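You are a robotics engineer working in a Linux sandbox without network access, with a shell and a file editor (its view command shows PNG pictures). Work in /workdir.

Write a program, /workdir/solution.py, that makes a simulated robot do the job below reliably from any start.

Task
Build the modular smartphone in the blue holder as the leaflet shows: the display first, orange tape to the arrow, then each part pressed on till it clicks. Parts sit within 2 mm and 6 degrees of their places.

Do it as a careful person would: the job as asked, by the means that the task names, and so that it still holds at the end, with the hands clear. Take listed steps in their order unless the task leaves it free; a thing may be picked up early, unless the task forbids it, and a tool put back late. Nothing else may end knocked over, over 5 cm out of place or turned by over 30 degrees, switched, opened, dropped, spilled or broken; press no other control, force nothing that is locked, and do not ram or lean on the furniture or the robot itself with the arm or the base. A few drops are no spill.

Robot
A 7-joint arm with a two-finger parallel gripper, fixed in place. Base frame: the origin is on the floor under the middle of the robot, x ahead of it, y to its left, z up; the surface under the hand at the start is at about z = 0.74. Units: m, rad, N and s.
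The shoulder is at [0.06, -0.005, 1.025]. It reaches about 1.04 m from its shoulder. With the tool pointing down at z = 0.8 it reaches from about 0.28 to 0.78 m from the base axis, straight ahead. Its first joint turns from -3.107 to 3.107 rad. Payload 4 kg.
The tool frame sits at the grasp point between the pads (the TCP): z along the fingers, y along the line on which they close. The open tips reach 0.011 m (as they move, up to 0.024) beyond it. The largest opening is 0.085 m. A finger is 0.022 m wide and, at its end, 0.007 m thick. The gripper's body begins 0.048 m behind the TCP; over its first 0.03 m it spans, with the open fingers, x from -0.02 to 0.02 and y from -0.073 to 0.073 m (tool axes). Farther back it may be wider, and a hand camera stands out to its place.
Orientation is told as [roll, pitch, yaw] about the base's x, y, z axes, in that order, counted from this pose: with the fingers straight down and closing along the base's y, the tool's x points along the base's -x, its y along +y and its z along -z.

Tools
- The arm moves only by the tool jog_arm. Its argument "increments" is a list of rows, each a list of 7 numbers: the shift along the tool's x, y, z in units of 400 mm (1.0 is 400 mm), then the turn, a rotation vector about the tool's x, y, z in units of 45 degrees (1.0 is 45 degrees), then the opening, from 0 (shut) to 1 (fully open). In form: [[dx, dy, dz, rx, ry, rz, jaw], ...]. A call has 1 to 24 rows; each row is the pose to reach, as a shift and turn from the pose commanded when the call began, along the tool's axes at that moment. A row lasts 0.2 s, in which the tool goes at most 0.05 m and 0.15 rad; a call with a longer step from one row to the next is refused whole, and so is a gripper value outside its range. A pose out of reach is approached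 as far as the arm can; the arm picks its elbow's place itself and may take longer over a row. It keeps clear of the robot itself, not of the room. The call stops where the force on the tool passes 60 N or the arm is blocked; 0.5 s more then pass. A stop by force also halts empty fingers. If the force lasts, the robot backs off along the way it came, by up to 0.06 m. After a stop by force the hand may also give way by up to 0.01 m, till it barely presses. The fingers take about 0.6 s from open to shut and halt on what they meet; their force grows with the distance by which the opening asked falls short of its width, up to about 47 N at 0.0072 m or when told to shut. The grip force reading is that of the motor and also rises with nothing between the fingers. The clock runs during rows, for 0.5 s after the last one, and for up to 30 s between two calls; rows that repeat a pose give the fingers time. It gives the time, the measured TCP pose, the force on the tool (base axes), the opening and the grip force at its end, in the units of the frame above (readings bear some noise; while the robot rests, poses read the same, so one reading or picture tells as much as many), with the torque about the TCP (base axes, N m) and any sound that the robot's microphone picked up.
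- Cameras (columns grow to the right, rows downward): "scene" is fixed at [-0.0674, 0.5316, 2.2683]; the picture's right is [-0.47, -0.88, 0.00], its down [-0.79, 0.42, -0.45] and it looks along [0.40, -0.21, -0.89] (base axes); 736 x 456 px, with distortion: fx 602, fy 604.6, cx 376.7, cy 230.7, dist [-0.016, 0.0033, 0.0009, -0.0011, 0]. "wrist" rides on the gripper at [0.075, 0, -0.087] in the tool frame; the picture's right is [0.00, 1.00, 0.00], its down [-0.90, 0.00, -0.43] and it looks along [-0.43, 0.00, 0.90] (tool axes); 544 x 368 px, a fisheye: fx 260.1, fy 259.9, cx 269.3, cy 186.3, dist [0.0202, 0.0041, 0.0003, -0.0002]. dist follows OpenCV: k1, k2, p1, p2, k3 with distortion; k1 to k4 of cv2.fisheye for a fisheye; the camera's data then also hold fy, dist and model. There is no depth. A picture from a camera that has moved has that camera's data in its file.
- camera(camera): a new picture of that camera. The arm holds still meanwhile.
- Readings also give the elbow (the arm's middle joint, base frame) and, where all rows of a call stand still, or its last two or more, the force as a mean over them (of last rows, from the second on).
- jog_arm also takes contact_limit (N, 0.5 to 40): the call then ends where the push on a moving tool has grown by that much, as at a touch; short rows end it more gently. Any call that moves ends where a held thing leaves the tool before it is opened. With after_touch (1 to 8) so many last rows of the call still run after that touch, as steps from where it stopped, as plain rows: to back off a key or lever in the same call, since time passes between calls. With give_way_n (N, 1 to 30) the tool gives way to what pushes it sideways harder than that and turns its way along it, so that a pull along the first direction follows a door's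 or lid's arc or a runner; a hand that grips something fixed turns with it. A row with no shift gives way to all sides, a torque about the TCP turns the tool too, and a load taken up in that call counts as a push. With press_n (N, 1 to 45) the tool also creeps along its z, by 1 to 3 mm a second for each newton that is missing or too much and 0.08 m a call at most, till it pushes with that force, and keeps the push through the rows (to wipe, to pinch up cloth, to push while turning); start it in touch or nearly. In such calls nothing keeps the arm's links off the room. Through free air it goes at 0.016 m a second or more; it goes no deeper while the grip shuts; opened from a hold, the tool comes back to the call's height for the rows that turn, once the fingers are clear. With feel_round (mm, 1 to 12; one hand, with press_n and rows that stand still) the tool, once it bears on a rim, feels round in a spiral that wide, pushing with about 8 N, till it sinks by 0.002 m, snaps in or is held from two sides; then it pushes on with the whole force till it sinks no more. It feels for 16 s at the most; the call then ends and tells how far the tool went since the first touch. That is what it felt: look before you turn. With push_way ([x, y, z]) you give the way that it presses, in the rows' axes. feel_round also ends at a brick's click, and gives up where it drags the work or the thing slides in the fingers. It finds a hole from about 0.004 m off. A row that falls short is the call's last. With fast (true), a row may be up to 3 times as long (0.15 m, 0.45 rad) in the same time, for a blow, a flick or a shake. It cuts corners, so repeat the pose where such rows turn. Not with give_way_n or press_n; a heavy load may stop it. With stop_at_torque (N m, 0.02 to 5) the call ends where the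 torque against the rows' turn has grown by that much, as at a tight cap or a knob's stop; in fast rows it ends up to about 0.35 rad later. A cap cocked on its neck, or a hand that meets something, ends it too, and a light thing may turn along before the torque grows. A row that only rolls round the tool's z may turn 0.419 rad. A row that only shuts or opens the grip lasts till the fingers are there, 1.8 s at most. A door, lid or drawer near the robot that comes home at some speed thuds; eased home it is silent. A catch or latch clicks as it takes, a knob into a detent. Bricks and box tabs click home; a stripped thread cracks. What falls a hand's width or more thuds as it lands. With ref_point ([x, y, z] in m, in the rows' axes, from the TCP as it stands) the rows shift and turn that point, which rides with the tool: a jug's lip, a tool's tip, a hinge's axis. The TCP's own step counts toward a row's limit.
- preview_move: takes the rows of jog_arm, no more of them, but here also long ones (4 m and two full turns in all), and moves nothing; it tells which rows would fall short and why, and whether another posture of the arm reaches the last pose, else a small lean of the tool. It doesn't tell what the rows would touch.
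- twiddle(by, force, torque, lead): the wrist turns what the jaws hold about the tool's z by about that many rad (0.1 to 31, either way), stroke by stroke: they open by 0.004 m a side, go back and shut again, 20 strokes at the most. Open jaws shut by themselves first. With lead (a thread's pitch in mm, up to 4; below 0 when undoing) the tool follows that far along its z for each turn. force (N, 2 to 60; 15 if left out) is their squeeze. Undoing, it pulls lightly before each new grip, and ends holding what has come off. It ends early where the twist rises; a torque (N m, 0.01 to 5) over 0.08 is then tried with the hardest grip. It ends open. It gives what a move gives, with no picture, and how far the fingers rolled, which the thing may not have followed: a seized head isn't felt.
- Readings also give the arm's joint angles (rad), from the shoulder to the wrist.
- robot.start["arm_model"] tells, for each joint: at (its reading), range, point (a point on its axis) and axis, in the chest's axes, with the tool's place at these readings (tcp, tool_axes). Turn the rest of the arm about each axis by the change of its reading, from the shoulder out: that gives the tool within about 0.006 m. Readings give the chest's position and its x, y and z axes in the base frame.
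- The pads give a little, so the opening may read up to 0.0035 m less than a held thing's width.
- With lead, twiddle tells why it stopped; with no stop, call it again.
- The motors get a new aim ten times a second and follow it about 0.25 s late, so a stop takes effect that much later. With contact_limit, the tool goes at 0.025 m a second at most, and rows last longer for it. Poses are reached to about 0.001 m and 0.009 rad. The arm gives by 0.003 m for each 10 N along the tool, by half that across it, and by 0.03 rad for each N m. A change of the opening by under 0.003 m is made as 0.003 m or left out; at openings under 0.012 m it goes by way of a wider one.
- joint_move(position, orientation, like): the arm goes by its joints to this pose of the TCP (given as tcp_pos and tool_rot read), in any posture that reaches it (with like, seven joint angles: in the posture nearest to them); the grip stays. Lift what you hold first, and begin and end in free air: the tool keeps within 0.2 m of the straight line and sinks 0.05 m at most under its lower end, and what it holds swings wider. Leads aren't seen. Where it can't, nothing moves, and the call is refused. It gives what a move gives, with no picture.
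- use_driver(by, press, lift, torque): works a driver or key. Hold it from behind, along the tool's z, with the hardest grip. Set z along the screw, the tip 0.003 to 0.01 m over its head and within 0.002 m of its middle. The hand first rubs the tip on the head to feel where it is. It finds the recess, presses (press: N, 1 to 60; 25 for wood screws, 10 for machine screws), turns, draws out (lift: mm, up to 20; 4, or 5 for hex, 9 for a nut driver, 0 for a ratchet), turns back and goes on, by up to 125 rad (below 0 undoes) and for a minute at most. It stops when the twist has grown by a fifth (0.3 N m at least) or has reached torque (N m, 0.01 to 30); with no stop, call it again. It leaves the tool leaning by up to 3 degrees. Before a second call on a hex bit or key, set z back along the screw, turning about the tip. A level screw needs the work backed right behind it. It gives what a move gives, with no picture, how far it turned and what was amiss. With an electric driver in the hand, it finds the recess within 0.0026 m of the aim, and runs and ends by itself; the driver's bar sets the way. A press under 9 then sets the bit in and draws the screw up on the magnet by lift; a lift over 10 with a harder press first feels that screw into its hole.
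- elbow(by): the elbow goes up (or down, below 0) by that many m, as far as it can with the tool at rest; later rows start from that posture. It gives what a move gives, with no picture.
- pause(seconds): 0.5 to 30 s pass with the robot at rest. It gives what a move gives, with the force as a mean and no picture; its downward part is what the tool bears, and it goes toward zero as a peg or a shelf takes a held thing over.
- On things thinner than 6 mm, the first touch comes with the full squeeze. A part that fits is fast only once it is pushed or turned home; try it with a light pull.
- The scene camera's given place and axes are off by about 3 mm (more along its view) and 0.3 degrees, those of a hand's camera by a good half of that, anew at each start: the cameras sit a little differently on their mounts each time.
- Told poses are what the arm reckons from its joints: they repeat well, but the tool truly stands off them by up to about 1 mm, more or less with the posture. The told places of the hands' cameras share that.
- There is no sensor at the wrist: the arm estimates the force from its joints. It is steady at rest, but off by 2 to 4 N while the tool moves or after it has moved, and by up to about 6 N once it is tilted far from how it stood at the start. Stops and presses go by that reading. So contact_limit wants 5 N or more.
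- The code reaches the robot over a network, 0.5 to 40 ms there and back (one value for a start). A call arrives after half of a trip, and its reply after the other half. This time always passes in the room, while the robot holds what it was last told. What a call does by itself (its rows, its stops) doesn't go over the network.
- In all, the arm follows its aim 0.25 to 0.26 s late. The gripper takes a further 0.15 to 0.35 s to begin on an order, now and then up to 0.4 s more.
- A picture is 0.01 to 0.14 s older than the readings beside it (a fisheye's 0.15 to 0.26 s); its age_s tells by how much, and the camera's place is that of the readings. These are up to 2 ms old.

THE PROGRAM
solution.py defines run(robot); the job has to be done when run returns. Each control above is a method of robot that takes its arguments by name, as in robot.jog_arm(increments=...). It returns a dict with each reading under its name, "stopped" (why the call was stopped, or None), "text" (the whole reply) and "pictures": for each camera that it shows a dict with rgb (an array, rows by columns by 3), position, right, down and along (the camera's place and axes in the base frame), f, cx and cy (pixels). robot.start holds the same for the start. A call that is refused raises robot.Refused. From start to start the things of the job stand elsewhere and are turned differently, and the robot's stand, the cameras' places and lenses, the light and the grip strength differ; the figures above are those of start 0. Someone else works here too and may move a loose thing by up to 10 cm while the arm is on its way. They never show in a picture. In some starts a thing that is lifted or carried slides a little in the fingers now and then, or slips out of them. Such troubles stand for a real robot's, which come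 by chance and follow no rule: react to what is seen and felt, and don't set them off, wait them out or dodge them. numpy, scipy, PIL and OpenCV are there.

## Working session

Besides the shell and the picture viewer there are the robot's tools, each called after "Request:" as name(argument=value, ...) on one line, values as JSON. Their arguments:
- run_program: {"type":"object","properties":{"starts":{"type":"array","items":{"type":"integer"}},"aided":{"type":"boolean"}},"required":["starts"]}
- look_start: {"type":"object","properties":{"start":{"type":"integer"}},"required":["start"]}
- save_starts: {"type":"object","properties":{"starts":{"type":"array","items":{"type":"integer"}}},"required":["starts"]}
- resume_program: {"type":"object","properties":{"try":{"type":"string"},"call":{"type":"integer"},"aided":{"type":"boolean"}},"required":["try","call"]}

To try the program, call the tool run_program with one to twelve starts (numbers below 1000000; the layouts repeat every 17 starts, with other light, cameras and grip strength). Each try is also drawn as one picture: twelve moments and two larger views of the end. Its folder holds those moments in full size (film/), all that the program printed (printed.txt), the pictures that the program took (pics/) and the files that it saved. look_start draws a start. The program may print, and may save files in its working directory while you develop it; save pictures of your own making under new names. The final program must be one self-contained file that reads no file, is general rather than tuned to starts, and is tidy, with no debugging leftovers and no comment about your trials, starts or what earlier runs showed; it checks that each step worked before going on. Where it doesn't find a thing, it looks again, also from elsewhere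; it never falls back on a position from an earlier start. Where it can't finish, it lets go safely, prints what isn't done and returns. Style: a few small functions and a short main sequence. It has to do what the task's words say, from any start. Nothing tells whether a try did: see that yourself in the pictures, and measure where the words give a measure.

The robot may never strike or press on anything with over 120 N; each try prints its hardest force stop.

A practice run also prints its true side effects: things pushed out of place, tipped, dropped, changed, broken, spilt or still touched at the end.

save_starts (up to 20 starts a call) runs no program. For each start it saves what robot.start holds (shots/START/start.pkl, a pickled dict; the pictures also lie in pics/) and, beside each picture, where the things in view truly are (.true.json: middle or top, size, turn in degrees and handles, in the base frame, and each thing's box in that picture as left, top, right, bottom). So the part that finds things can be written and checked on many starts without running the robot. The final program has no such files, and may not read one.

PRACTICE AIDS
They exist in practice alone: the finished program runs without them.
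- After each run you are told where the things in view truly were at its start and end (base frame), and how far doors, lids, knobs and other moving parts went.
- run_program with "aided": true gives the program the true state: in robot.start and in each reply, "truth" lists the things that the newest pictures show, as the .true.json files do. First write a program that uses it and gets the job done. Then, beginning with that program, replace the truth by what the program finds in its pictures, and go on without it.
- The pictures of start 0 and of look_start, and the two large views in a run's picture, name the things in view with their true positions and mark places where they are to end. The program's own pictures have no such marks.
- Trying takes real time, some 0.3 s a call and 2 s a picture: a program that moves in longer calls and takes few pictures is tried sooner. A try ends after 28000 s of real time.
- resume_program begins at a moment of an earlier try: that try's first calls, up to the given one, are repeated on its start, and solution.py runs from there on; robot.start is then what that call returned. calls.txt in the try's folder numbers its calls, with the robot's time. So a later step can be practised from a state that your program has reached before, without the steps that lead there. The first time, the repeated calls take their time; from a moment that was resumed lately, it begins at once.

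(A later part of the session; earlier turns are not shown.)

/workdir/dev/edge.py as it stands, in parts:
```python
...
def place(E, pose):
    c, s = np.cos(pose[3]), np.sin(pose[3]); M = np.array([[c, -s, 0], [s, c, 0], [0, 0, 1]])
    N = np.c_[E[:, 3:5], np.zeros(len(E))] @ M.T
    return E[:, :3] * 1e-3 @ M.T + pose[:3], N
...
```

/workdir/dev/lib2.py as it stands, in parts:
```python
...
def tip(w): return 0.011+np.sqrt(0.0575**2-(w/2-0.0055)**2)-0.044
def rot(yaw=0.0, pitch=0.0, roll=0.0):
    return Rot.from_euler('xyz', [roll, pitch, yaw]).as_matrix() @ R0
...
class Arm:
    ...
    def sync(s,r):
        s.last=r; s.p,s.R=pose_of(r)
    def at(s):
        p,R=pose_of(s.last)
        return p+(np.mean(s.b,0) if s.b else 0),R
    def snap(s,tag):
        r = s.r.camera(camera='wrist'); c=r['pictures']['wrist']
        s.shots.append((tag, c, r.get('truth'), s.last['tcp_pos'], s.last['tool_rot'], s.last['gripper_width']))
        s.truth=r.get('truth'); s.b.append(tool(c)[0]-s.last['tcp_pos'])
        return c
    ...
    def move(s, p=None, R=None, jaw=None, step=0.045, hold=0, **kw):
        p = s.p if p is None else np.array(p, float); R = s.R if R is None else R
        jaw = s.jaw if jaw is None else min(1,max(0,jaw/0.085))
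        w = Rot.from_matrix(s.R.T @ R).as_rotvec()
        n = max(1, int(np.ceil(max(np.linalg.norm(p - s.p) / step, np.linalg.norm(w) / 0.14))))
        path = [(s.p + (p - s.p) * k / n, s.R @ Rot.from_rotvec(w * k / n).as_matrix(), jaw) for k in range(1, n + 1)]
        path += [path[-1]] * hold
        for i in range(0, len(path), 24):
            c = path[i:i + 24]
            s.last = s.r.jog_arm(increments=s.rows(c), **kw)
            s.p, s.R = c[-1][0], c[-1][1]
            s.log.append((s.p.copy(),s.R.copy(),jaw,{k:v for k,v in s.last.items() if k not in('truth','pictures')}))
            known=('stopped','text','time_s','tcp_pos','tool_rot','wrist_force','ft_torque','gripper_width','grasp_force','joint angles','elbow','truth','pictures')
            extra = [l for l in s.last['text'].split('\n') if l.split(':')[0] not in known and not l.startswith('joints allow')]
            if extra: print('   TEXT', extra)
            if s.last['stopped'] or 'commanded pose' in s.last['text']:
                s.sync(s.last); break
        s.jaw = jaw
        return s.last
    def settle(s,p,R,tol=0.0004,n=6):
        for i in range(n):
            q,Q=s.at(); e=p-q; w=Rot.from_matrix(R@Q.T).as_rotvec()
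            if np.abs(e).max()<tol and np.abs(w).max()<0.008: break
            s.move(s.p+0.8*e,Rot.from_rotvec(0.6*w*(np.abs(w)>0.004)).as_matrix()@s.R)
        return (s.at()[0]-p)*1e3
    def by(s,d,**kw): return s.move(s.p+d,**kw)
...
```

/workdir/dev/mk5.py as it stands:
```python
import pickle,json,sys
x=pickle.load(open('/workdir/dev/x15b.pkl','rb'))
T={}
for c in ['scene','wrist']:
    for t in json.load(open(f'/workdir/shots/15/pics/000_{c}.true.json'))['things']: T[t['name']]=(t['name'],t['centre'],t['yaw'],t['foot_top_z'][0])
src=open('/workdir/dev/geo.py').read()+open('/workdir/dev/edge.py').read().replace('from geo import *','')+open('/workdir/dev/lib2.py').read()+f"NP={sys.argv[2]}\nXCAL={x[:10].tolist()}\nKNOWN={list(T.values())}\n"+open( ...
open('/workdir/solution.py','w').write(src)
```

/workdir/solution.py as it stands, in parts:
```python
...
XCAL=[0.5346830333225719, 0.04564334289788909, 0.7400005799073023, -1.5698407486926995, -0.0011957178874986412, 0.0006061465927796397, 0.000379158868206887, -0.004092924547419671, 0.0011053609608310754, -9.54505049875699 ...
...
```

```bash
cd /workdir; sed -i "s/and not l.startswith('joints allow')/and not l.startswith(('joints allow','chest','mean force','stops so far'))/" dev/lib2.py; sed -e "s/'chest position[^']*', 'chest axes[^']*'//; s/'mean force[^']*'//; s/'stops so far[^']*'//" runs/009_start15/printed.txt | grep -v "TEXT \[[, ]*\]" | cut -c1-700; python3 -c "
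import pickle
L=pickle.load(open('runs/009_start15/log.pkl','rb'))
for l in L:
    if 'snap' in l[3]['text']: print(l[3]); break
"
```

```text
display module fit-truth [-0.13  0.85  0.    3.85] 0.26
    pre err [-0.37  0.54 -0.45] gripped err [-0.43  0.82 -0.05] 0.06 69.6 [-0.7, 2.0, 1.3]
    held [-0.5, 2.8, 0.6] 0.06 69.5
    set [0.3 0.4 3.6] F0 [0.2 0.3 2.2] F-0 [0.3 0.3 0.4] F0 [ 0.3  0.2 -0. ] F3 [ 0.4 -0.  -0. ] F4 [ 0.4  0.1 -0.1] F8
    TRUTH -90.0 0 [0.756, 0.759] uv 0.6 0.3
    TRUTH -90.0 0 [0.756, 0.759] uv 0.6 0.3
    press [-0.2 -0.1  1.7] F[1. 1. 0.] [-0.  -0.2  0.6] F[2. 0. 1.] [-0.   0.1 -0.8] F[2. 0. 3.] [-0.   0.1 -0.9] F[0. 0. 7.] [-0.   0.1 -1. ] F[-1. -0. 11.] [ 0.1  0.1 -1. ] F[-2. -0. 15.] [ 0.1  0.1 -1.1] F[-3. -0. 19.] [-0.   0.1 -1.2] F[-4. -0. 23.] [-0.   0.1 -1.2] F[-5. -0. 25.] [-0.   0.1 -1.2] F[-6. -1. 29.] [-0.   0.1 -1.3] F[-7. -1. 33.] [-0.   0.1 -1.3] F[-8. -1. 37.] [-0.   0.1 -1.3] F[-9. -1. 41.] [-0.   0.2 -1.3] F[-11.  -1.  45.]
    TRUTH -90.0 0 [0.756, 0.759] uv 0.6 0.3
core frame fit-truth [-0.55  1.13  0.    2.73] 0.19
    pre err [-0.28  0.03  0.05] gripped err [-0.24 -0.1   0.38] 0.06 69.3 [-0.2, 1.3, 4.8]
    held [0.6, 2.7, 0.1] 0.06 69.5
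    set [0.1 0.4 3.6] F0 [0.5 0.4 2.3] F0 [0.8 0.5 1.1] F1 [0.9 0.5 1. ] F5 [1.1 0.4 0.9] F6
    TRUTH -90.0 0 [0.76, 0.764] uv 0.6 1.3
    TRUTH -90.0 0 [0.76, 0.764] uv 0.6 1.3
    press [-0.4 -0.7  1.9] F[ 0. -0.  1.] [-0.2 -0.5  0.3] F[0. 1. 1.] [-0.2 -0.5  0.1] F[-1.  0.  4.] [-0.  -0.5 -0. ] F[-2.  0.  8.] [-0.  -0.4 -0.1] F[-2. -1. 12.] [-0.  -0.4 -0.2] F[-4.  0. 16.] [ 0.3 -0.2 -0.3] F[-6. -0. 20.] [ 0.2 -0.1 -0.3] F[-7. -0. 24.] [ 0.2  0.  -0.4] F[-8. -0. 28.] [ 0.2  0.1 -0.5] F[-9. -0. 32.] [ 0.2  0.1 -0.5] F[-10.  -0.  34.] [ 0.2  0.2 -0.5] F[-11.  -1.  38.] [ 0.2  0.2 -0.6] F[-12.  -1.  43.] [ 0.2  0.2 -0.6] F[-13.  -1.  46.]
    TRUTH -90.0 0 [0.76, 0.764] uv 0.6 0.3
vibration motor fit-truth [ 0.22  0.76  0.   -0.  ] 0.21
    pre err [ 0.16 -0.11 -0.39] gripped err [-0.23 -0.17 -0.02] 0.012 45.3 [-2.0, 1.7, 1.1]
    held [-2.2, 2.9, 0.5] 0.012 45.3
    set [-0.2 -0.1  3.1] F2 [-0.3  0.   2.2] F2 [0.1 0.1 1.7] F4 [0.8 0.1 1.2] F8
    TRUTH -90.0 1 [0.763, 0.769] uv -53.4 -17.7
    TRUTH -88.0 0 [0.764, 0.77] uv -52.4 -17.7
   TEXT [, 'heard: snap']
   TEXT [, , 'stopped in row 2: the force on the tool passed its limit at 60 N (the readings are from after the stop); the commanded pose is now the measured one']
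    press [ 0.6 -0.1  2. ] F[ 0. -1.  0.] [0.9 0.1 1.4] F[ 1. -1.  3.] [0.9 0.1 1.1] F[ 1. -2.  8.] [ 2.4  0.2 -0.1] F[ 0. -1.  7.] [ 3.  -0.5 -0.2] F[ 2. -2.  5.] [4.9 0.1 0.4] F[-2. -1.  3.]
    TRUTH -94.0 0 [0.762, 0.769] uv -52.4 -18.7
charging port module fit-truth [-1.08  1.21  0.    5.99] 0.07
    pre err [-0.43 -0.14  0.18] gripped err [-0.51 -0.3   0.34] 0.016 42.8 [0.6, 1.6, 1.1]
    held [0.2, 1.8, 1.1] 0.016 43.0
    set [-0.1 -0.2  4. ] F1 [ 0.  -0.4  2.1] F2 [ 0.1 -0.3  2. ] F4 [ 0.5 -0.1  1.5] F8
    TRUTH -90.0 0 [0.763, 0.77] uv -53.4 -0.7
    TRUTH -90.0 0 [0.764, 0.77] uv -53.4 -0.7
   TEXT [, 'heard: snap', , 'stopped in row 2: the force on the tool passed its limit at 60 N (the readings are from after the stop); the commanded pose is now the measured one']
    press [-1.2 -0.2  2.2] F[-0.  0.  1.] [-0.1  0.2  2. ] F[-2. -1.  5.] [0.5 0.2 1.8] F[-2.  0.  5.] [0.9 0.3 1.2] F[-2. -0.  8.] [1.  0.6 0.8] F[-0. -1.  2.]
    TRUTH -88.0 0 [0.762, 0.769] uv -53.4 -0.7
speaker module fit-truth [-0.03  1.47  0.    3.12] 0.25
    pre err [-0.38  0.3   0.02] gripped err [0.06 0.04 0.21] 0.016 54.0 [-1.1, 2.5, 2.3]
    held [-1.2, 3.6, 0.7] 0.016 53.8
    set [0.3 0.2 4.1] F2 [-0.  -0.2  3.3] F2 [ 0.5 -0.5  1.5] F3 [ 0.7 -0.1  1.4] F5 [ 1.  -0.3  1.3] F7
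    TRUTH -90.0 0 [0.763, 0.769] uv -53.4 17.3
    TRUTH -90.0 0 [0.764, 0.77] uv -53.4 16.3
   TEXT [, 'heard: snap', ]
    press [0.  0.2 2.1] F[-0.  1.  1.] [0.4 0.  1.4] F[0. 1. 3.] [0.9 0.2 1.2] F[-1.  0.  6.] [1.1 0.2 1.1] F[-1.  0.  9.] [1.1 0.3 0.9] F[-2.  0. 13.] [1.1 0.3 0.7] F[-3. -0. 16.] [ 0.6  0.2 -0.3] F[-6. -0. 20.] [ 0.6  0.3 -0.5] F[-7. -0. 24.] [ 0.6  0.3 -0.5] F[-9. -1. 27.] [ 0.6  0.3 -0.5] F[-9. -1. 28.] [ 0.6  0.3 -0.6] F[-10.  -1.  32.] [ 0.6  0.4 -0.6] F[-12.  -2.  37.] [ 0.6  0.5 -0.7] F[-13.  -2.  41.] [ 0.6  0.5 -0.7] F[-14.  -2.  44.]
    TRUTH -90.0 0 [0.762, 0.769] uv -53.4 16.3
module bracket fit-truth [-0.29  1.39  0.    3.91] 0.25
    pre err [-0.45 -0.32  0.77] gripped err [-0.1  -0.53 -0.23] 0.018 70.7 [-1.1, 2.4, 1.1]
    held [-0.9, 2.3, 2.6] 0.018 70.4
    set [0.8 0.3 3.8] F0 [1.  0.  2.8] F2 [1.  0.1 2.7] F5 [1.1 0.2 2.6] F7
    TRUTH -90.0 0 [0.766, 0.771] uv -53.4 1.3
    TRUTH -90.0 0 [0.766, 0.771] uv -53.4 1.3
   TEXT [, 'heard: snap', ]
   TEXT [, , 'stopped in row 2: the force on the tool passed its limit at 60 N (the readings are from after the stop); the commanded pose is now the measured one']
    press [-0.4  0.   2.3] F[ 0. -0.  1.] [-0.2  0.1  2.1] F[-1. -0.  5.] [0.4 0.  1.9] F[-1. -1. 10.] [0.7 0.  0.3] F[-0. -0.  9.] [1.5 0.1 0.5] F[1. 0. 9.] [2.1 0.  1.2] F[ 0. -0.  2.]
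    TRUTH -87.0 0 [0.765, 0.77] uv -53.4 0.3
logic board fit-truth [-0.37  0.2   0.    6.07] 0.34
    pre err [-0.18  0.86  0.34] gripped err [0.47 0.47 0.72] 0.052 69.1 [-1.7, 3.3, 3.2]
    held [-2.3, 1.1, 1.9] 0.052 68.9
    set [-0.6 -0.4  3.6] F-0 [-0.5 -0.3  2.6] F3 [-0.3 -0.3  2.4] F5 [-0.2  0.   2.4] F6
    TRUTH -90.0 1 [0.764, 0.767] uv 43.6 0.3
    TRUTH -91.0 0 [0.764, 0.766] uv 43.6 0.3
   TEXT [, 'heard: snap', ]
    press [ 0.  -0.6  2.8] F[-0. -0.  3.] [ 0.  -0.3  2.6] F[-0. -1.  7.] [ 0.5 -0.5  2.7] F[-2. -0. 10.] [ 0.6 -0.4  2.6] F[-2. -1. 12.] [ 0.6 -0.3  2.5] F[-4. -1. 16.] [ 0.5 -0.4  2.4] F[-4. -1. 20.] [ 0.6 -0.3  2.2] F[-6. -2. 24.] [-0.2 -0.7  0.4] F[-8. -1. 26.] [-0.1 -0.7  0.3] F[-10.  -1.  31.] [-0.1 -0.7  0.3] F[-11.  -1.  33.] [-0.1 -0.7  0.2] F[-12.  -1.  37.] [-0.1 -0.7  0.2] F[-14.  -1.  41.] [-0.1 -0.7  0.2] F[-15.  -1.  45.] [-0.1 -0.7  0.1] F[-16.  -1.  49.]
    TRUTH -91.0 0 [0.762, 0.765] uv 42.6 0.3
{'stopped': None, 'text': "time_s: 132.2\ntcp_pos: [0.5192, 0.0991, 0.7916]\ntool_rot: [0.001, 0.002, 3.141]\nwrist_force: [0.0, 2.1, 7.9]\nft_torque: [-0.26, -0.03, 0.1]\ngripper_width: 0.0\ngrasp_force: 53.7\njoint angles: [0.365, 0.707, 0.234, 1.766, -0.234, 0.693, -0.005]\nelbow: [0.319, 0.0929, 1.344]\njoints allow a turn about the tool's z of: [3.84, -4.189]\nchest position: [-0.0002, -0.0001, 1.0249]\nchest axes: [[1.0, 0.0, 0.0002], [0.0, 1.0, 0.0], [-0.0002, 0.0, 1.0]]\nheard: snap", 'time_s': 132.2, 'tcp_pos': [0.5192, 0.0991, 0.7916], 'tool_rot': [0.001, 0.002, 3.141], 'wrist_force': [0.0, 2.1, 7.9], 'ft_torque': [-0.26, -0.03, 0.1], 'gripper_width': 0.0, 'grasp_force': 53.7, 'joint angles': [0.365, 0.707, 0.234, 1.766, -0.234, 0.693, -0.005], 'elbow': [0.319, 0.0929, 1.344], "joints allow a turn about the tool's z of": [3.84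, -4.189], 'chest position': [-0.0002, -0.0001, 1.0249], 'chest axes': [[1.0, 0.0, 0.0002], [0.0, 1.0, 0.0], [-0.0002, 0.0, 1.0]], 'heard': 'snap'}
```

```bash
cd /workdir; python3 -c "
import pickle,cv2,numpy as np
S=pickle.load(open('runs/009_start15/shots.pkl','rb'))
D={s[0]:s[1]['rgb'] for s in S}
pick=['placed display module','set core frame','placed core frame','pressed core frame','pressed speaker module','pressed logic board']
ims=[cv2.resize(D[n][0:300,122:422],None,fx=1.8,fy=1.8,interpolation=cv2.INTER_CUBIC) for n in pick]
im=np.vstack([np.hstack(ims[:3]),np.hstack(ims[3:])])
cv2.imwrite('view/a.png',im[...,::-1])
L=pickle.load(open('runs/009_start15/log.pkl','rb'))
print([(i,l[3]['time_s'],l[3].get('heard')) for i,l in enumerate(L) if 'heard' in l[3]])
"; grep -n camera runs/009_start15/calls.txt | head -20
```

```text
[(116, 132.2, 'snap'), (154, 171.9, 'snap'), (187, 207.6, 'snap'), (233, 254.7, 'snap'), (275, 297.9, 'snap')]
3:3 11.2 s camera
12:12 17.9 s camera
14:14 20.3 s camera
16:16 21.5 s camera
20:20 25.9 s camera
27:27 31.6 s camera
31:31 34.9 s camera
55:55 56.0 s camera
57:57 58.2 s camera
61:61 61.0 s camera
63:63 63.0 s camera
65:65 64.2 s camera
74:74 72.2 s camera
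80:80 76.9 s camera
84:84 80.6 s camera
106:106 100.2 s camera
108:108 103.6 s camera
115:115 108.8 s camera
117:117 110.8 s camera
119:119 111.8 s camera
```

View /workdir/view/a.png

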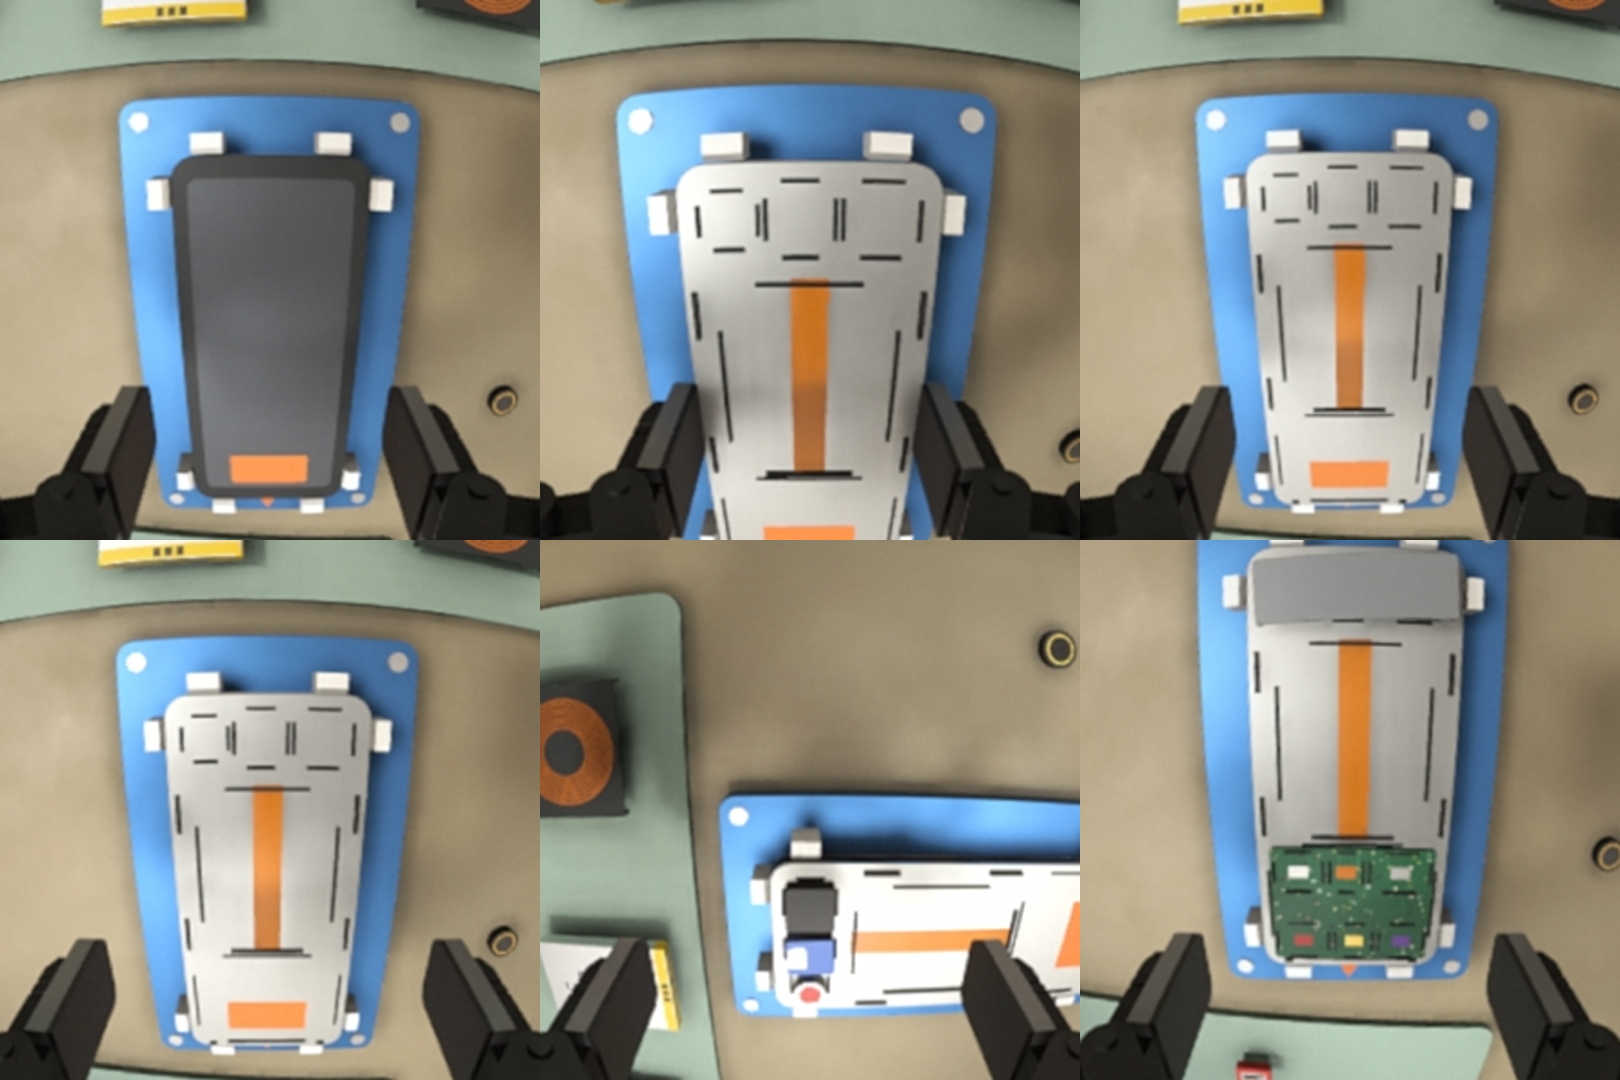

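View /workdir/view/leaf0.png

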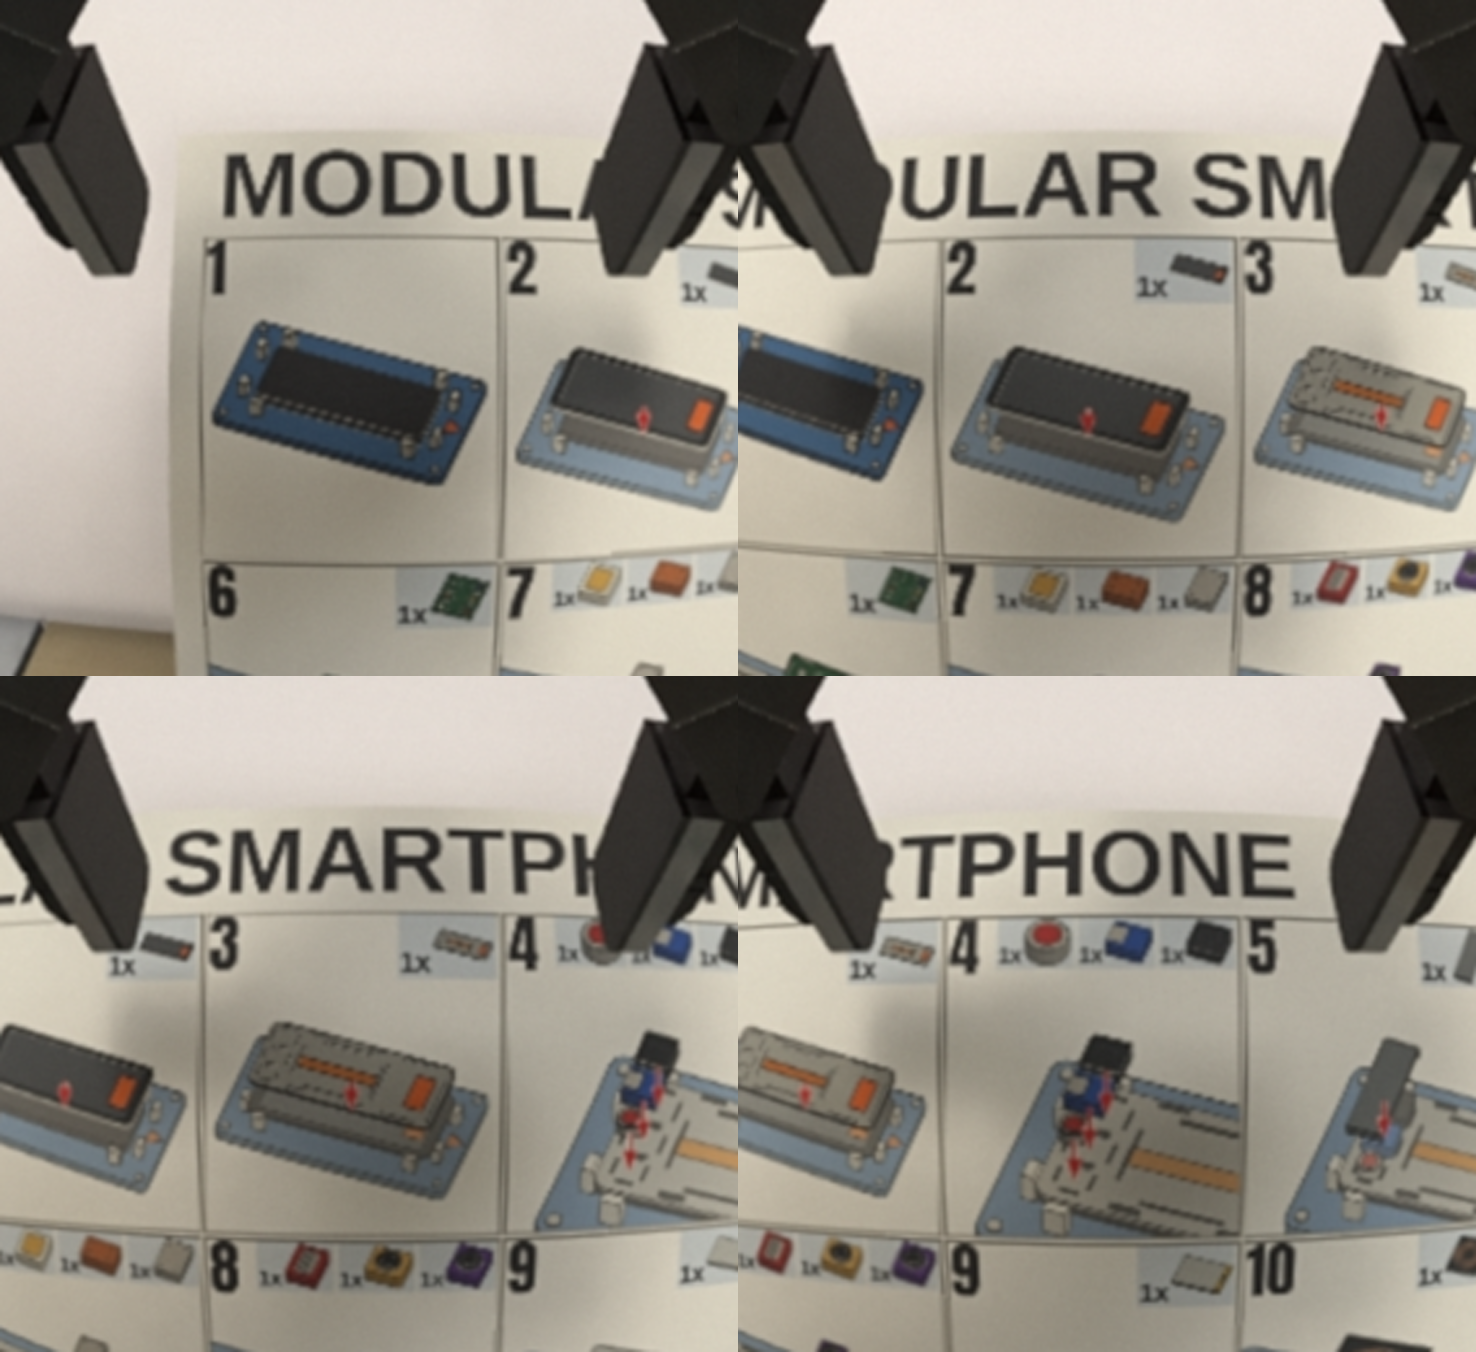

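```bash
cd /workdir; cat > dev/exp6.py <<'EOF'
def run(robot):
    a = Arm(robot); X=np.array(XCAL); H=X[:4]
    a.sync(robot.pause(seconds=0.5)); a.snap('a')
    R=rot(H[3])
    try:
      for u,v in [(0,0),(-40,0),(40,0),(0,0),(0,20),(0,-20)]:
        S=place(np.array([[u,v,16+5.5,0,0,0.]]),H)[0][0]; g=S+[0,0,tip(0)]
        a.move(g+[0,0,0.012],R,jaw=0.002,hold=4); a.settle(g+[0,0,0.003],R); f0=np.array(a.last['wrist_force']); L=[]
        for k in range(12):
            r=a.by([-0.0008*(k>0),0,-0.003],hold=1); F=np.array(r['wrist_force'])-f0
            L.append('%s F%s'%(((a.at()[0]-g)*1e3).round(1),F.round(0)))
            if r['stopped'] or F[2]>50 or 'heard' in r: break
        print(u,v,'press',' '.join(L))
        a.move(g+[0,0,0.005]); a.move([a.p[0],a.p[1],0.81]); a.snap('p'); print([(t['foot_top_z'],t['tilt']) for t in a.truth if t['name']=='core frame'])
    finally:
        pickle.dump(a.shots, open('shots.pkl', 'wb')); pickle.dump(a.log, open('log.pkl', 'wb'))
EOF
python3 dev/mk5.py exp6 7
```

```text
(no output)
```

Request:
resume_program(try="009_start15", call=84, aided=true)

```text
start 15: the program ran to its end; ended at 190 s after 121 calls; force stops 1, the hardest at 60 N; side effects: none; picture: runs/010_start15/film.png
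truly, at the start (base frame, m): display module middle [0.414, 0.297, 0.753], turned -91.0 degrees; core frame middle [0.509, 0.295, 0.754], turned -91.0 degrees; speaker module middle [0.382, -0.085, 0.755], turned -94.0 degrees; charging port module middle [0.379, -0.137, 0.755], turned -94.0 degrees; vibration motor middle [0.375, -0.188, 0.755], turned -94.0 degrees; module bracket middle [0.546, -0.252, 0.754], turned -94.0 degrees; logic board middle [0.412, 0.183, 0.753], turned -91.0 degrees; processor shield middle [0.372, -0.24, 0.754], turned -94.0 degrees; radio shield middle [0.437, -0.088, 0.754], turned -94.0 degrees; sim holder middle [0.434, -0.14, 0.754], turned -94.0 degrees; wide camera middle [0.43, -0.192, 0.754], turned -94.0 degrees; zoom camera middle [0.427, -0.244, 0.754], turned -94.0 degrees; earpiece module middle [0.492, -0.092, 0.754], turned -94.0 degrees; slim battery middle [0.507, 0.181, 0.755], turned -91.0 degrees; charging coil middle [0.602, 0.18, 0.754], turned -91.0 degrees; teal back shell middle [0.604, 0.294, 0.755], turned -91.0 degrees
truly, at the end (base frame, m): core frame middle [0.535, 0.045, 0.761], turned -90.0 degrees; speaker module middle [0.382, -0.085, 0.755], turned -94.0 degrees; charging port module middle [0.379, -0.137, 0.755], turned -94.0 degrees; logic board middle [0.412, 0.183, 0.753], turned -91.0 degrees; processor shield middle [0.372, -0.24, 0.754], turned -94.0 degrees; sim holder middle [0.434, -0.14, 0.754], turned -94.0 degrees; wide camera middle [0.43, -0.192, 0.754], turned -94.0 degrees; earpiece module middle [0.492, -0.092, 0.754], turned -94.0 degrees; slim battery middle [0.507, 0.181, 0.755], turned -91.0 degrees; charging coil middle [0.602, 0.18, 0.754], turned -91.0 degrees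; teal back shell middle [0.604, 0.294, 0.755], turned -91.0 degrees; lens ring middle [0.638, 0.014, 0.742], turned 115.0 degrees; lens ring middle [0.516, -0.142, 0.747], turned 4.0 degrees; housing parts board middle [0.508, 0.255, 0.749], turned -91.0 degrees; module parts board middle [0.472, -0.169, 0.748], turned -94.0 degrees; phone leaflet middle [0.789, 0.045, 0.873], turned -90.0 degrees
]
[([0.759, 0.763], 0)]
-40 0 press [0.7 0.4 1. ] F[-1. -0.  3.] [0.7 0.3 0.9] F[-1. -1.  9.] [0.8 0.4 0.7] F[-1. -1. 11.] [1.3 0.4 0.6] F[-2. -1. 15.] [1.2 0.8 0.6] F[ 0. -1. 10.] [1.6 0.6 0.5] F[-1. -1. 23.] [2.  0.4 0.5] F[-2. -2. 33.] [2.5 0.3 0.4] F[-3. -2. 37.] [ 2.6 -0.   0.6] F[-2. -1. 37.] [2.6 0.1 0.6] F[-3. -3. 44.] [2.7 0.1 0.5] F[-4. -3. 56.]
   TEXT ['stopped in row 1: the held thing left the tool; the commanded pose is now the measured one']
[([0.759, 0.763], 0)]
40 0 press [-0.3  0.4  0.4] F[-0.  0. -1.] [-0.7  0.7 -0.7] F[0. 1. 1.] [-1.   0.6 -1.1] F[0. 1. 9.] [-0.9  0.2 -1.3] F[-1.  1. 15.] [-1.   0.2 -1.4] F[-1.  1. 20.] [-1.1  0.2 -1.4] F[-1. -0. 24.] [-1.1  0.2 -1.5] F[-2.  0. 29.] [-1.2  0.2 -1.6] F[-3. -1. 35.] [-1.2  0.2 -1.6] F[-4.  0. 40.] [-1.3  0.2 -1.6] F[-5. -1. 46.] [-1.3  0.2 -1.7] F[-6.  0. 51.]
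   TEXT ['stopped in row 1: the held thing left the tool; the commanded pose is now the measured one']
[([0.759, 0.763], 0)]
0 0 press [-0.5  0.4 -0.5] F[-1. -0.  0.] [ 0.2  0.3 -0.7] F[-1.  0.  7.] [ 0.3  0.3 -0.8] F[-0. -1.  9.] [ 0.   0.3 -1.1] F[-1. -1. 13.] [-0.1  0.3 -1.2] F[-1. -2. 18.] [ 0.   0.1 -1.2] F[-2. -2. 24.] [-0.1  0.1 -1.3] F[-2. -2. 29.] [-0.1  0.1 -1.3] F[-3. -2. 34.] [-0.1  0.1 -1.4] F[-3. -2. 40.] [-0.1  0.1 -1.4] F[-4. -3. 45.] [-0.1  0.1 -1.5] F[-5. -2. 50.]
   TEXT ['stopped in row 1: the held thing left the tool; the commanded pose is now the measured one']
[([0.759, 0.763], 0)]
0 20 press [-0.   0.5  0.8] F[-0. -1.  2.] [-0.1  0.5  0.6] F[-0.  1.  5.] [0.6 0.4 0.2] F[ 0. -0.  9.] [ 1.3  0.5 -0.1] F[ 2.  1. 13.] [ 2.1  0.5 -0.3] F[ 4.  1. 16.] [ 1.7  0.5 -0.4] F[ 1.  1. 20.] [ 1.9  0.5 -0.5] F[ 3.  0. 24.] [ 2.3  0.5 -0.7] F[ 2. -1. 32.] [ 1.9  0.5 -0.7] F[-2. -1. 37.] [ 2.1  0.5 -0.7] F[-2. -1. 44.] [ 1.9  0.6 -0.7] F[-0. -2. 49.] [-1.2  0.6 -1.2] F[-5. -0. 54.]
   TEXT ['stopped in row 1: the held thing left the tool; the commanded pose is now the measured one']
[([0.759, 0.763], 0)]
   TEXT ['stopped in row 2: the force on the tool passed its limit at 60 N (the readings are from after the stop); the commanded pose is now the measured one']
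0 -20 press [0.5 0.5 0.9] F[2. 1. 3.] [0.4 0.5 0.5] F[0. 1. 8.] [0.2 0.4 0.1] F[-0.  1. 13.] [-1.2  0.1 -0.1] F[-2.  0. 18.] [-1.8  0.1 -0.5] F[-4.  0. 25.] [-1.7  0.1 -0.5] F[-5. -1. 29.] [-1.6  0.1 -0.6] F[-4. -0. 33.] [ 1.4  0.3 -1.1] F[ 0. -1. 35.] [ 1.6  0.2 -1.1] F[-1. -3. 43.] [ 1.7  0.1 -1.2] F[ 0. -3. 46.] [ 0.9 -0.1  0.6] F[-2. -0.  4.]
[([0.759, 0.763], 0)]
```

```bash
cd /workdir; head -5 runs/010_start15/printed.txt; python3 -c "
import pickle,cv2,numpy as np
L=pickle.load(open('runs/010_start15/log.pkl','rb'))
for l in L[:40]: print(l[0].round(4),{k:l[3][k] for k in ('time_s','tcp_pos','tool_rot','wrist_force','ft_torque','gripper_width','grasp_force')},l[3].get('heard'))
" | cut -c1-260
```

```text
   TEXT ['heard: snap']
0 0 press [0.1 0.5 1. ] F[ 0. -1.  1.] [-0.1  0.4  0.5] F[-1.  0.  7.] [-0.5  0.4  0.2] F[-0. -1. 11.] [-0.6  0.5  0.1] F[-2. -1. 16.] [-0.7  0.5  0. ] F[-2. -1. 22.] [-0.8  0.6 -0.1] F[-2. -0. 27.] [-0.9  0.7 -0.2] F[-4. -2. 33.] [-1.   0.7 -0.3] F[-4. -1. 38.] [-1.3  0.5 -1.3] F[-4. -2. 42.]
   TEXT ['stopped in row 1: the held thing left the tool; the commanded pose is now the measured one']
[([0.759, 0.763], 0)]
-40 0 press [0.7 0.4 1. ] F[-1. -0.  3.] [0.7 0.3 0.9] F[-1. -1.  9.] [0.8 0.4 0.7] F[-1. -1. 11.] [1.3 0.4 0.6] F[-2. -1. 15.] [1.2 0.8 0.6] F[ 0. -1. 10.] [1.6 0.6 0.5] F[-1. -1. 23.] [2.  0.4 0.5] F[-2. -2. 33.] [2.5 0.3 0.4] F[-3. -2. 37.] [ 2.6 -0.   0.6] F[-2. -1. 37.] [2.6 0.1 0.6] F[-3. -3. 44.] [2.7 0.1 0.5] F[-4. -3. 56.]
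[0.5347 0.0456 0.7977] {'time_s': 83.3, 'tcp_pos': [0.5348, 0.0456, 0.7979], 'tool_rot': [0.003, -0.002, -1.564], 'wrist_force': [-0.3, 2.6, 1.6], 'ft_torque': [-0.36, -0.03, -0.1], 'gripper_width': 0.0024, 'grasp_force': 0.0} None
[0.5347 0.0451 0.7902] {'time_s': 84.0, 'tcp_pos': [0.535, 0.0456, 0.7904], 'tool_rot': [0.002, -0.002, -1.564], 'wrist_force': [-0.5, 0.7, 3.2], 'ft_torque': [-0.19, -0.04, -0.07], 'gripper_width': 0.0024, 'grasp_force': 0.2} None
[0.5345 0.0445 0.7887] {'time_s': 84.8, 'tcp_pos': [0.5342, 0.0448, 0.7887], 'tool_rot': [0.002, -0.002, -1.572], 'wrist_force': [-1.7, 2.2, 2.0], 'ft_torque': [-0.12, -0.27, -0.08], 'gripper_width': 0.0024, 'grasp_force': 0.1} None
[0.535  0.0445 0.7885] {'time_s': 85.5, 'tcp_pos': [0.5354, 0.0444, 0.7889], 'tool_rot': [0.004, -0.002, -1.572], 'wrist_force': [-1.5, 1.3, 2.5], 'ft_torque': [0.04, -0.19, 0.04], 'gripper_width': 0.0024, 'grasp_force': 0.1} None
[0.5345 0.0449 0.7882] {'time_s': 86.2, 'tcp_pos': [0.535, 0.0448, 0.7888], 'tool_rot': [0.002, -0.002, -1.572], 'wrist_force': [-1.8, 0.9, 2.3], 'ft_torque': [0.1, -0.23, -0.01], 'gripper_width': 0.0024, 'grasp_force': 0.0} None
[0.5345 0.0449 0.7852] {'time_s': 87.3, 'tcp_pos': [0.5349, 0.0454, 0.7865], 'tool_rot': [0.004, -0.002, -1.572], 'wrist_force': [-1.4, -0.3, 3.6], 'ft_torque': [0.06, -0.3, -0.15], 'gripper_width': 0.0016, 'grasp_force': 0.2} None
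[0.5337 0.0449 0.7822] {'time_s': 88.8, 'tcp_pos': [0.5347, 0.0453, 0.786], 'tool_rot': [0.005, -0.002, -1.571], 'wrist_force': [-2.7, 1.0, 9.1], 'ft_torque': [-0.06, -0.17, -0.09], 'gripper_width': 0.0, 'grasp_force': 60.9} None
[0.5329 0.0449 0.7792] {'time_s': 89.7, 'tcp_pos': [0.5343, 0.0453, 0.7857], 'tool_rot': [0.009, -0.002, -1.571], 'wrist_force': [-2.2, 0.3, 12.9], 'ft_torque': [-0.08, -0.19, -0.08], 'gripper_width': 0.0, 'grasp_force': 60.9} None
[0.5321 0.0449 0.7762] {'time_s': 90.7, 'tcp_pos': [0.5342, 0.0454, 0.7856], 'tool_rot': [0.01, -0.002, -1.571], 'wrist_force': [-3.6, 0.2, 18.3], 'ft_torque': [-0.1, -0.14, -0.09], 'gripper_width': 0.0, 'grasp_force': 60.4} None
[0.5313 0.0449 0.7732] {'time_s': 91.6, 'tcp_pos': [0.5341, 0.0454, 0.7855], 'tool_rot': [0.014, -0.002, -1.571], 'wrist_force': [-3.4, 0.1, 24.0], 'ft_torque': [-0.09, -0.12, -0.08], 'gripper_width': 0.0, 'grasp_force': 60.4} None
[0.5305 0.0449 0.7702] {'time_s': 92.5, 'tcp_pos': [0.534, 0.0455, 0.7854], 'tool_rot': [0.017, -0.002, -1.571], 'wrist_force': [-4.3, 0.6, 29.3], 'ft_torque': [-0.06, -0.12, -0.09], 'gripper_width': 0.0, 'grasp_force': 60.9} None
[0.5297 0.0449 0.7672] {'time_s': 93.5, 'tcp_pos': [0.5339, 0.0456, 0.7853], 'tool_rot': [0.019, -0.002, -1.571], 'wrist_force': [-5.3, -0.6, 35.1], 'ft_torque': [-0.13, -0.18, -0.11], 'gripper_width': 0.0, 'grasp_force': 60.8} None
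[0.5289 0.0449 0.7642] {'time_s': 94.4, 'tcp_pos': [0.5338, 0.0456, 0.7852], 'tool_rot': [0.023, -0.002, -1.571], 'wrist_force': [-6.3, 0.1, 40.2], 'ft_torque': [-0.02, -0.06, -0.04], 'gripper_width': 0.0, 'grasp_force': 60.9} None
[0.5281 0.0449 0.7612] {'time_s': 95.4, 'tcp_pos': [0.5335, 0.0454, 0.7842], 'tool_rot': [0.025, -0.002, -1.571], 'wrist_force': [-5.9, -0.7, 44.0], 'ft_torque': [-0.23, -0.09, -0.05], 'gripper_width': 0.0, 'grasp_force': 60.8} snap
[0.5347 0.0456 0.7907] {'time_s': 96.3, 'tcp_pos': [0.5348, 0.0459, 0.791], 'tool_rot': [0.005, -0.003, -1.573], 'wrist_force': [-1.6, 0.6, 0.2], 'ft_torque': [-0.06, -0.27, -0.33], 'gripper_width': 0.002, 'grasp_force': 0.1} None
[0.5348 0.0459 0.81  ] {'time_s': 97.0, 'tcp_pos': [0.5343, 0.046, 0.81], 'tool_rot': [0.005, -0.002, -1.573], 'wrist_force': [-0.7, 2.6, 1.3], 'ft_torque': [-0.3, -0.2, -0.25], 'gripper_width': 0.002, 'grasp_force': 0.2} None
[0.5346 0.0856 0.7977] {'time_s': 98.6, 'tcp_pos': [0.5345, 0.0855, 0.7974], 'tool_rot': [0.002, -0.002, -1.567], 'wrist_force': [0.2, 3.0, 1.7], 'ft_torque': [-0.38, -0.17, 0.0], 'gripper_width': 0.002, 'grasp_force': 0.0} None
[0.5348 0.0851 0.7907] {'time_s': 99.3, 'tcp_pos': [0.5345, 0.0847, 0.7908], 'tool_rot': [0.002, -0.002, -1.567], 'wrist_force': [0.1, 2.4, 2.8], 'ft_torque': [-0.39, 0.03, 0.1], 'gripper_width': 0.002, 'grasp_force': 0.0} None
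[0.535  0.0852 0.7889] {'time_s': 100.1, 'tcp_pos': [0.535, 0.0855, 0.7887], 'tool_rot': [0.002, -0.002, -1.567], 'wrist_force': [-0.7, 1.2, 2.3], 'ft_torque': [-0.25, -0.06, 0.04], 'gripper_width': 0.002, 'grasp_force': 0.1} None
[0.5348 0.0847 0.7888] {'time_s': 100.8, 'tcp_pos': [0.5343, 0.0844, 0.7888], 'tool_rot': [0.002, -0.002, -1.567], 'wrist_force': [-0.8, 1.7, 1.7], 'ft_torque': [-0.32, 0.0, 0.04], 'gripper_width': 0.002, 'grasp_force': 0.0} None
[0.5351 0.0851 0.7887] {'time_s': 101.6, 'tcp_pos': [0.5353, 0.0855, 0.7889], 'tool_rot': [0.002, -0.002, -1.567], 'wrist_force': [-1.0, 0.3, 2.5], 'ft_torque': [-0.19, -0.15, -0.11], 'gripper_width': 0.002, 'grasp_force': 0.1} None
[0.5347 0.0845 0.7884] {'time_s': 102.3, 'tcp_pos': [0.5341, 0.0844, 0.7877], 'tool_rot': [0.002, -0.002, -1.567], 'wrist_force': [-0.2, 0.5, 1.7], 'ft_torque': [-0.07, -0.03, -0.09], 'gripper_width': 0.002, 'grasp_force': 0.1} None
[0.5352 0.0849 0.7891] {'time_s': 103.0, 'tcp_pos': [0.5349, 0.0856, 0.7889], 'tool_rot': [0.002, -0.002, -1.567], 'wrist_force': [-0.6, 0.8, 1.4], 'ft_torque': [-0.14, -0.04, -0.19], 'gripper_width': 0.002, 'grasp_force': 0.1} None
[0.5352 0.0849 0.7861] {'time_s': 104.0, 'tcp_pos': [0.5354, 0.0852, 0.7866], 'tool_rot': [0.002, -0.002, -1.567], 'wrist_force': [-1.6, 0.6, 4.5], 'ft_torque': [-0.05, -0.12, -0.09], 'gripper_width': 0.0016, 'grasp_force': 1.4} None
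[0.5344 0.0849 0.7831] {'time_s': 104.9, 'tcp_pos': [0.5354, 0.0851, 0.7865], 'tool_rot': [0.005, -0.002, -1.567], 'wrist_force': [-1.4, -0.1, 10.2], 'ft_torque': [-0.02, -0.17, -0.04], 'gripper_width': 0.002, 'grasp_force': 1.1} None
[0.5336 0.0849 0.7801] {'time_s': 106.4, 'tcp_pos': [0.5355, 0.0852, 0.7863], 'tool_rot': [0.003, -0.002, -1.567], 'wrist_force': [-1.3, 0.2, 12.4], 'ft_torque': [0.01, -0.06, -0.01], 'gripper_width': 0.0, 'grasp_force': 41.9} None
[0.5328 0.0849 0.7771] {'time_s': 108.0, 'tcp_pos': [0.536, 0.0852, 0.7862], 'tool_rot': [0.014, -0.002, -1.565], 'wrist_force': [-2.7, -0.3, 16.8], 'ft_torque': [0.06, 0.11, -0.13], 'gripper_width': 0.0, 'grasp_force': 35.9} None
[0.532  0.0849 0.7741] {'time_s': 109.5, 'tcp_pos': [0.5359, 0.0856, 0.7862], 'tool_rot': [0.016, -0.002, -1.565], 'wrist_force': [-0.6, 0.2, 11.7], 'ft_torque': [0.07, 0.2, -0.11], 'gripper_width': 0.0, 'grasp_force': 59.8} None
[0.5312 0.0849 0.7711] {'time_s': 110.5, 'tcp_pos': [0.5363, 0.0854, 0.7861], 'tool_rot': [0.019, 0.0, -1.566], 'wrist_force': [-1.5, -0.3, 24.6], 'ft_torque': [-0.18, -0.06, -0.09], 'gripper_width': 0.0, 'grasp_force': 60.8} None
[0.5304 0.0849 0.7681] {'time_s': 111.4, 'tcp_pos': [0.5367, 0.0852, 0.7861], 'tool_rot': [0.021, -0.002, -1.566], 'wrist_force': [-3.0, -0.8, 34.6], 'ft_torque': [-0.39, -0.4, -0.07], 'gripper_width': 0.0, 'grasp_force': 60.6} None
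[0.5296 0.0849 0.7651] {'time_s': 112.4, 'tcp_pos': [0.5372, 0.0851, 0.786], 'tool_rot': [0.024, 0.0, -1.565], 'wrist_force': [-4.1, -0.8, 38.5], 'ft_torque': [-0.22, 0.09, -0.09], 'gripper_width': 0.0, 'grasp_force': 61.2} None
[0.5288 0.0849 0.7621] {'time_s': 113.3, 'tcp_pos': [0.5373, 0.0848, 0.7862], 'tool_rot': [0.028, 0.002, -1.565], 'wrist_force': [-2.3, 0.1, 38.1], 'ft_torque': [-0.24, 0.05, 0.0], 'gripper_width': 0.0, 'grasp_force': 60.8} None
[0.528  0.0849 0.7591] {'time_s': 114.2, 'tcp_pos': [0.5373, 0.0849, 0.7862], 'tool_rot': [0.034, 0.0, -1.567], 'wrist_force': [-3.4, -2.1, 45.9], 'ft_torque': [-0.3, -0.21, -0.1], 'gripper_width': 0.0, 'grasp_force': 61.0} None
[0.5272 0.0849 0.7561] {'time_s': 115.2, 'tcp_pos': [0.5374, 0.0849, 0.7861], 'tool_rot': [0.033, 0.002, -1.569], 'wrist_force': [-4.7, -2.5, 57.8], 'ft_torque': [-0.45, -0.47, -0.1], 'gripper_width': 0.0, 'grasp_force': 60.4} None
[0.5346 0.0856 0.7907] {'time_s': 116.3, 'tcp_pos': [0.5428, 0.0861, 0.8121], 'tool_rot': [0.031, -0.002, -1.567], 'wrist_force': [-1.3, 2.7, 1.5], 'ft_torque': [-0.32, -0.11, -0.08], 'gripper_width': 0.002, 'grasp_force': 0.2} None
[0.5428 0.0861 0.81  ] {'time_s': 117.1, 'tcp_pos': [0.5432, 0.086, 0.8099], 'tool_rot': [0.034, -0.002, -1.569], 'wrist_force': [-1.2, 2.6, 2.2], 'ft_torque': [-0.29, -0.17, -0.01], 'gripper_width': 0.002, 'grasp_force': 0.1} None
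[0.5347 0.0056 0.7977] {'time_s': 118.9, 'tcp_pos': [0.534, 0.0059, 0.7976], 'tool_rot': [0.005, 0.0, -1.569], 'wrist_force': [-0.2, 3.2, 1.8], 'ft_torque': [-0.39, 0.01, 0.01], 'gripper_width': 0.002, 'grasp_force': 0.0} None
[0.5354 0.0048 0.7906] {'time_s': 119.6, 'tcp_pos': [0.535, 0.0042, 0.7906], 'tool_rot': [-0.002, 0.005, -1.569], 'wrist_force': [-0.8, 2.8, 3.4], 'ft_torque': [-0.43, -0.08, 0.0], 'gripper_width': 0.002, 'grasp_force': 0.1} None
[0.5353 0.0053 0.789 ] {'time_s': 120.4, 'tcp_pos': [0.5356, 0.0052, 0.7885], 'tool_rot': [-0.007, -0.002, -1.569], 'wrist_force': [-0.7, 1.8, 2.3], 'ft_torque': [-0.27, -0.12, 0.06], 'gripper_width': 0.002, 'grasp_force': 0.0} None
[0.5347 0.005  0.7892] {'time_s': 121.1, 'tcp_pos': [0.5342, 0.0052, 0.7886], 'tool_rot': [0.0, -0.007, -1.567], 'wrist_force': [-0.1, 2.7, 1.6], 'ft_torque': [-0.39, -0.04, -0.07], 'gripper_width': 0.002, 'grasp_force': 0.0} None
```

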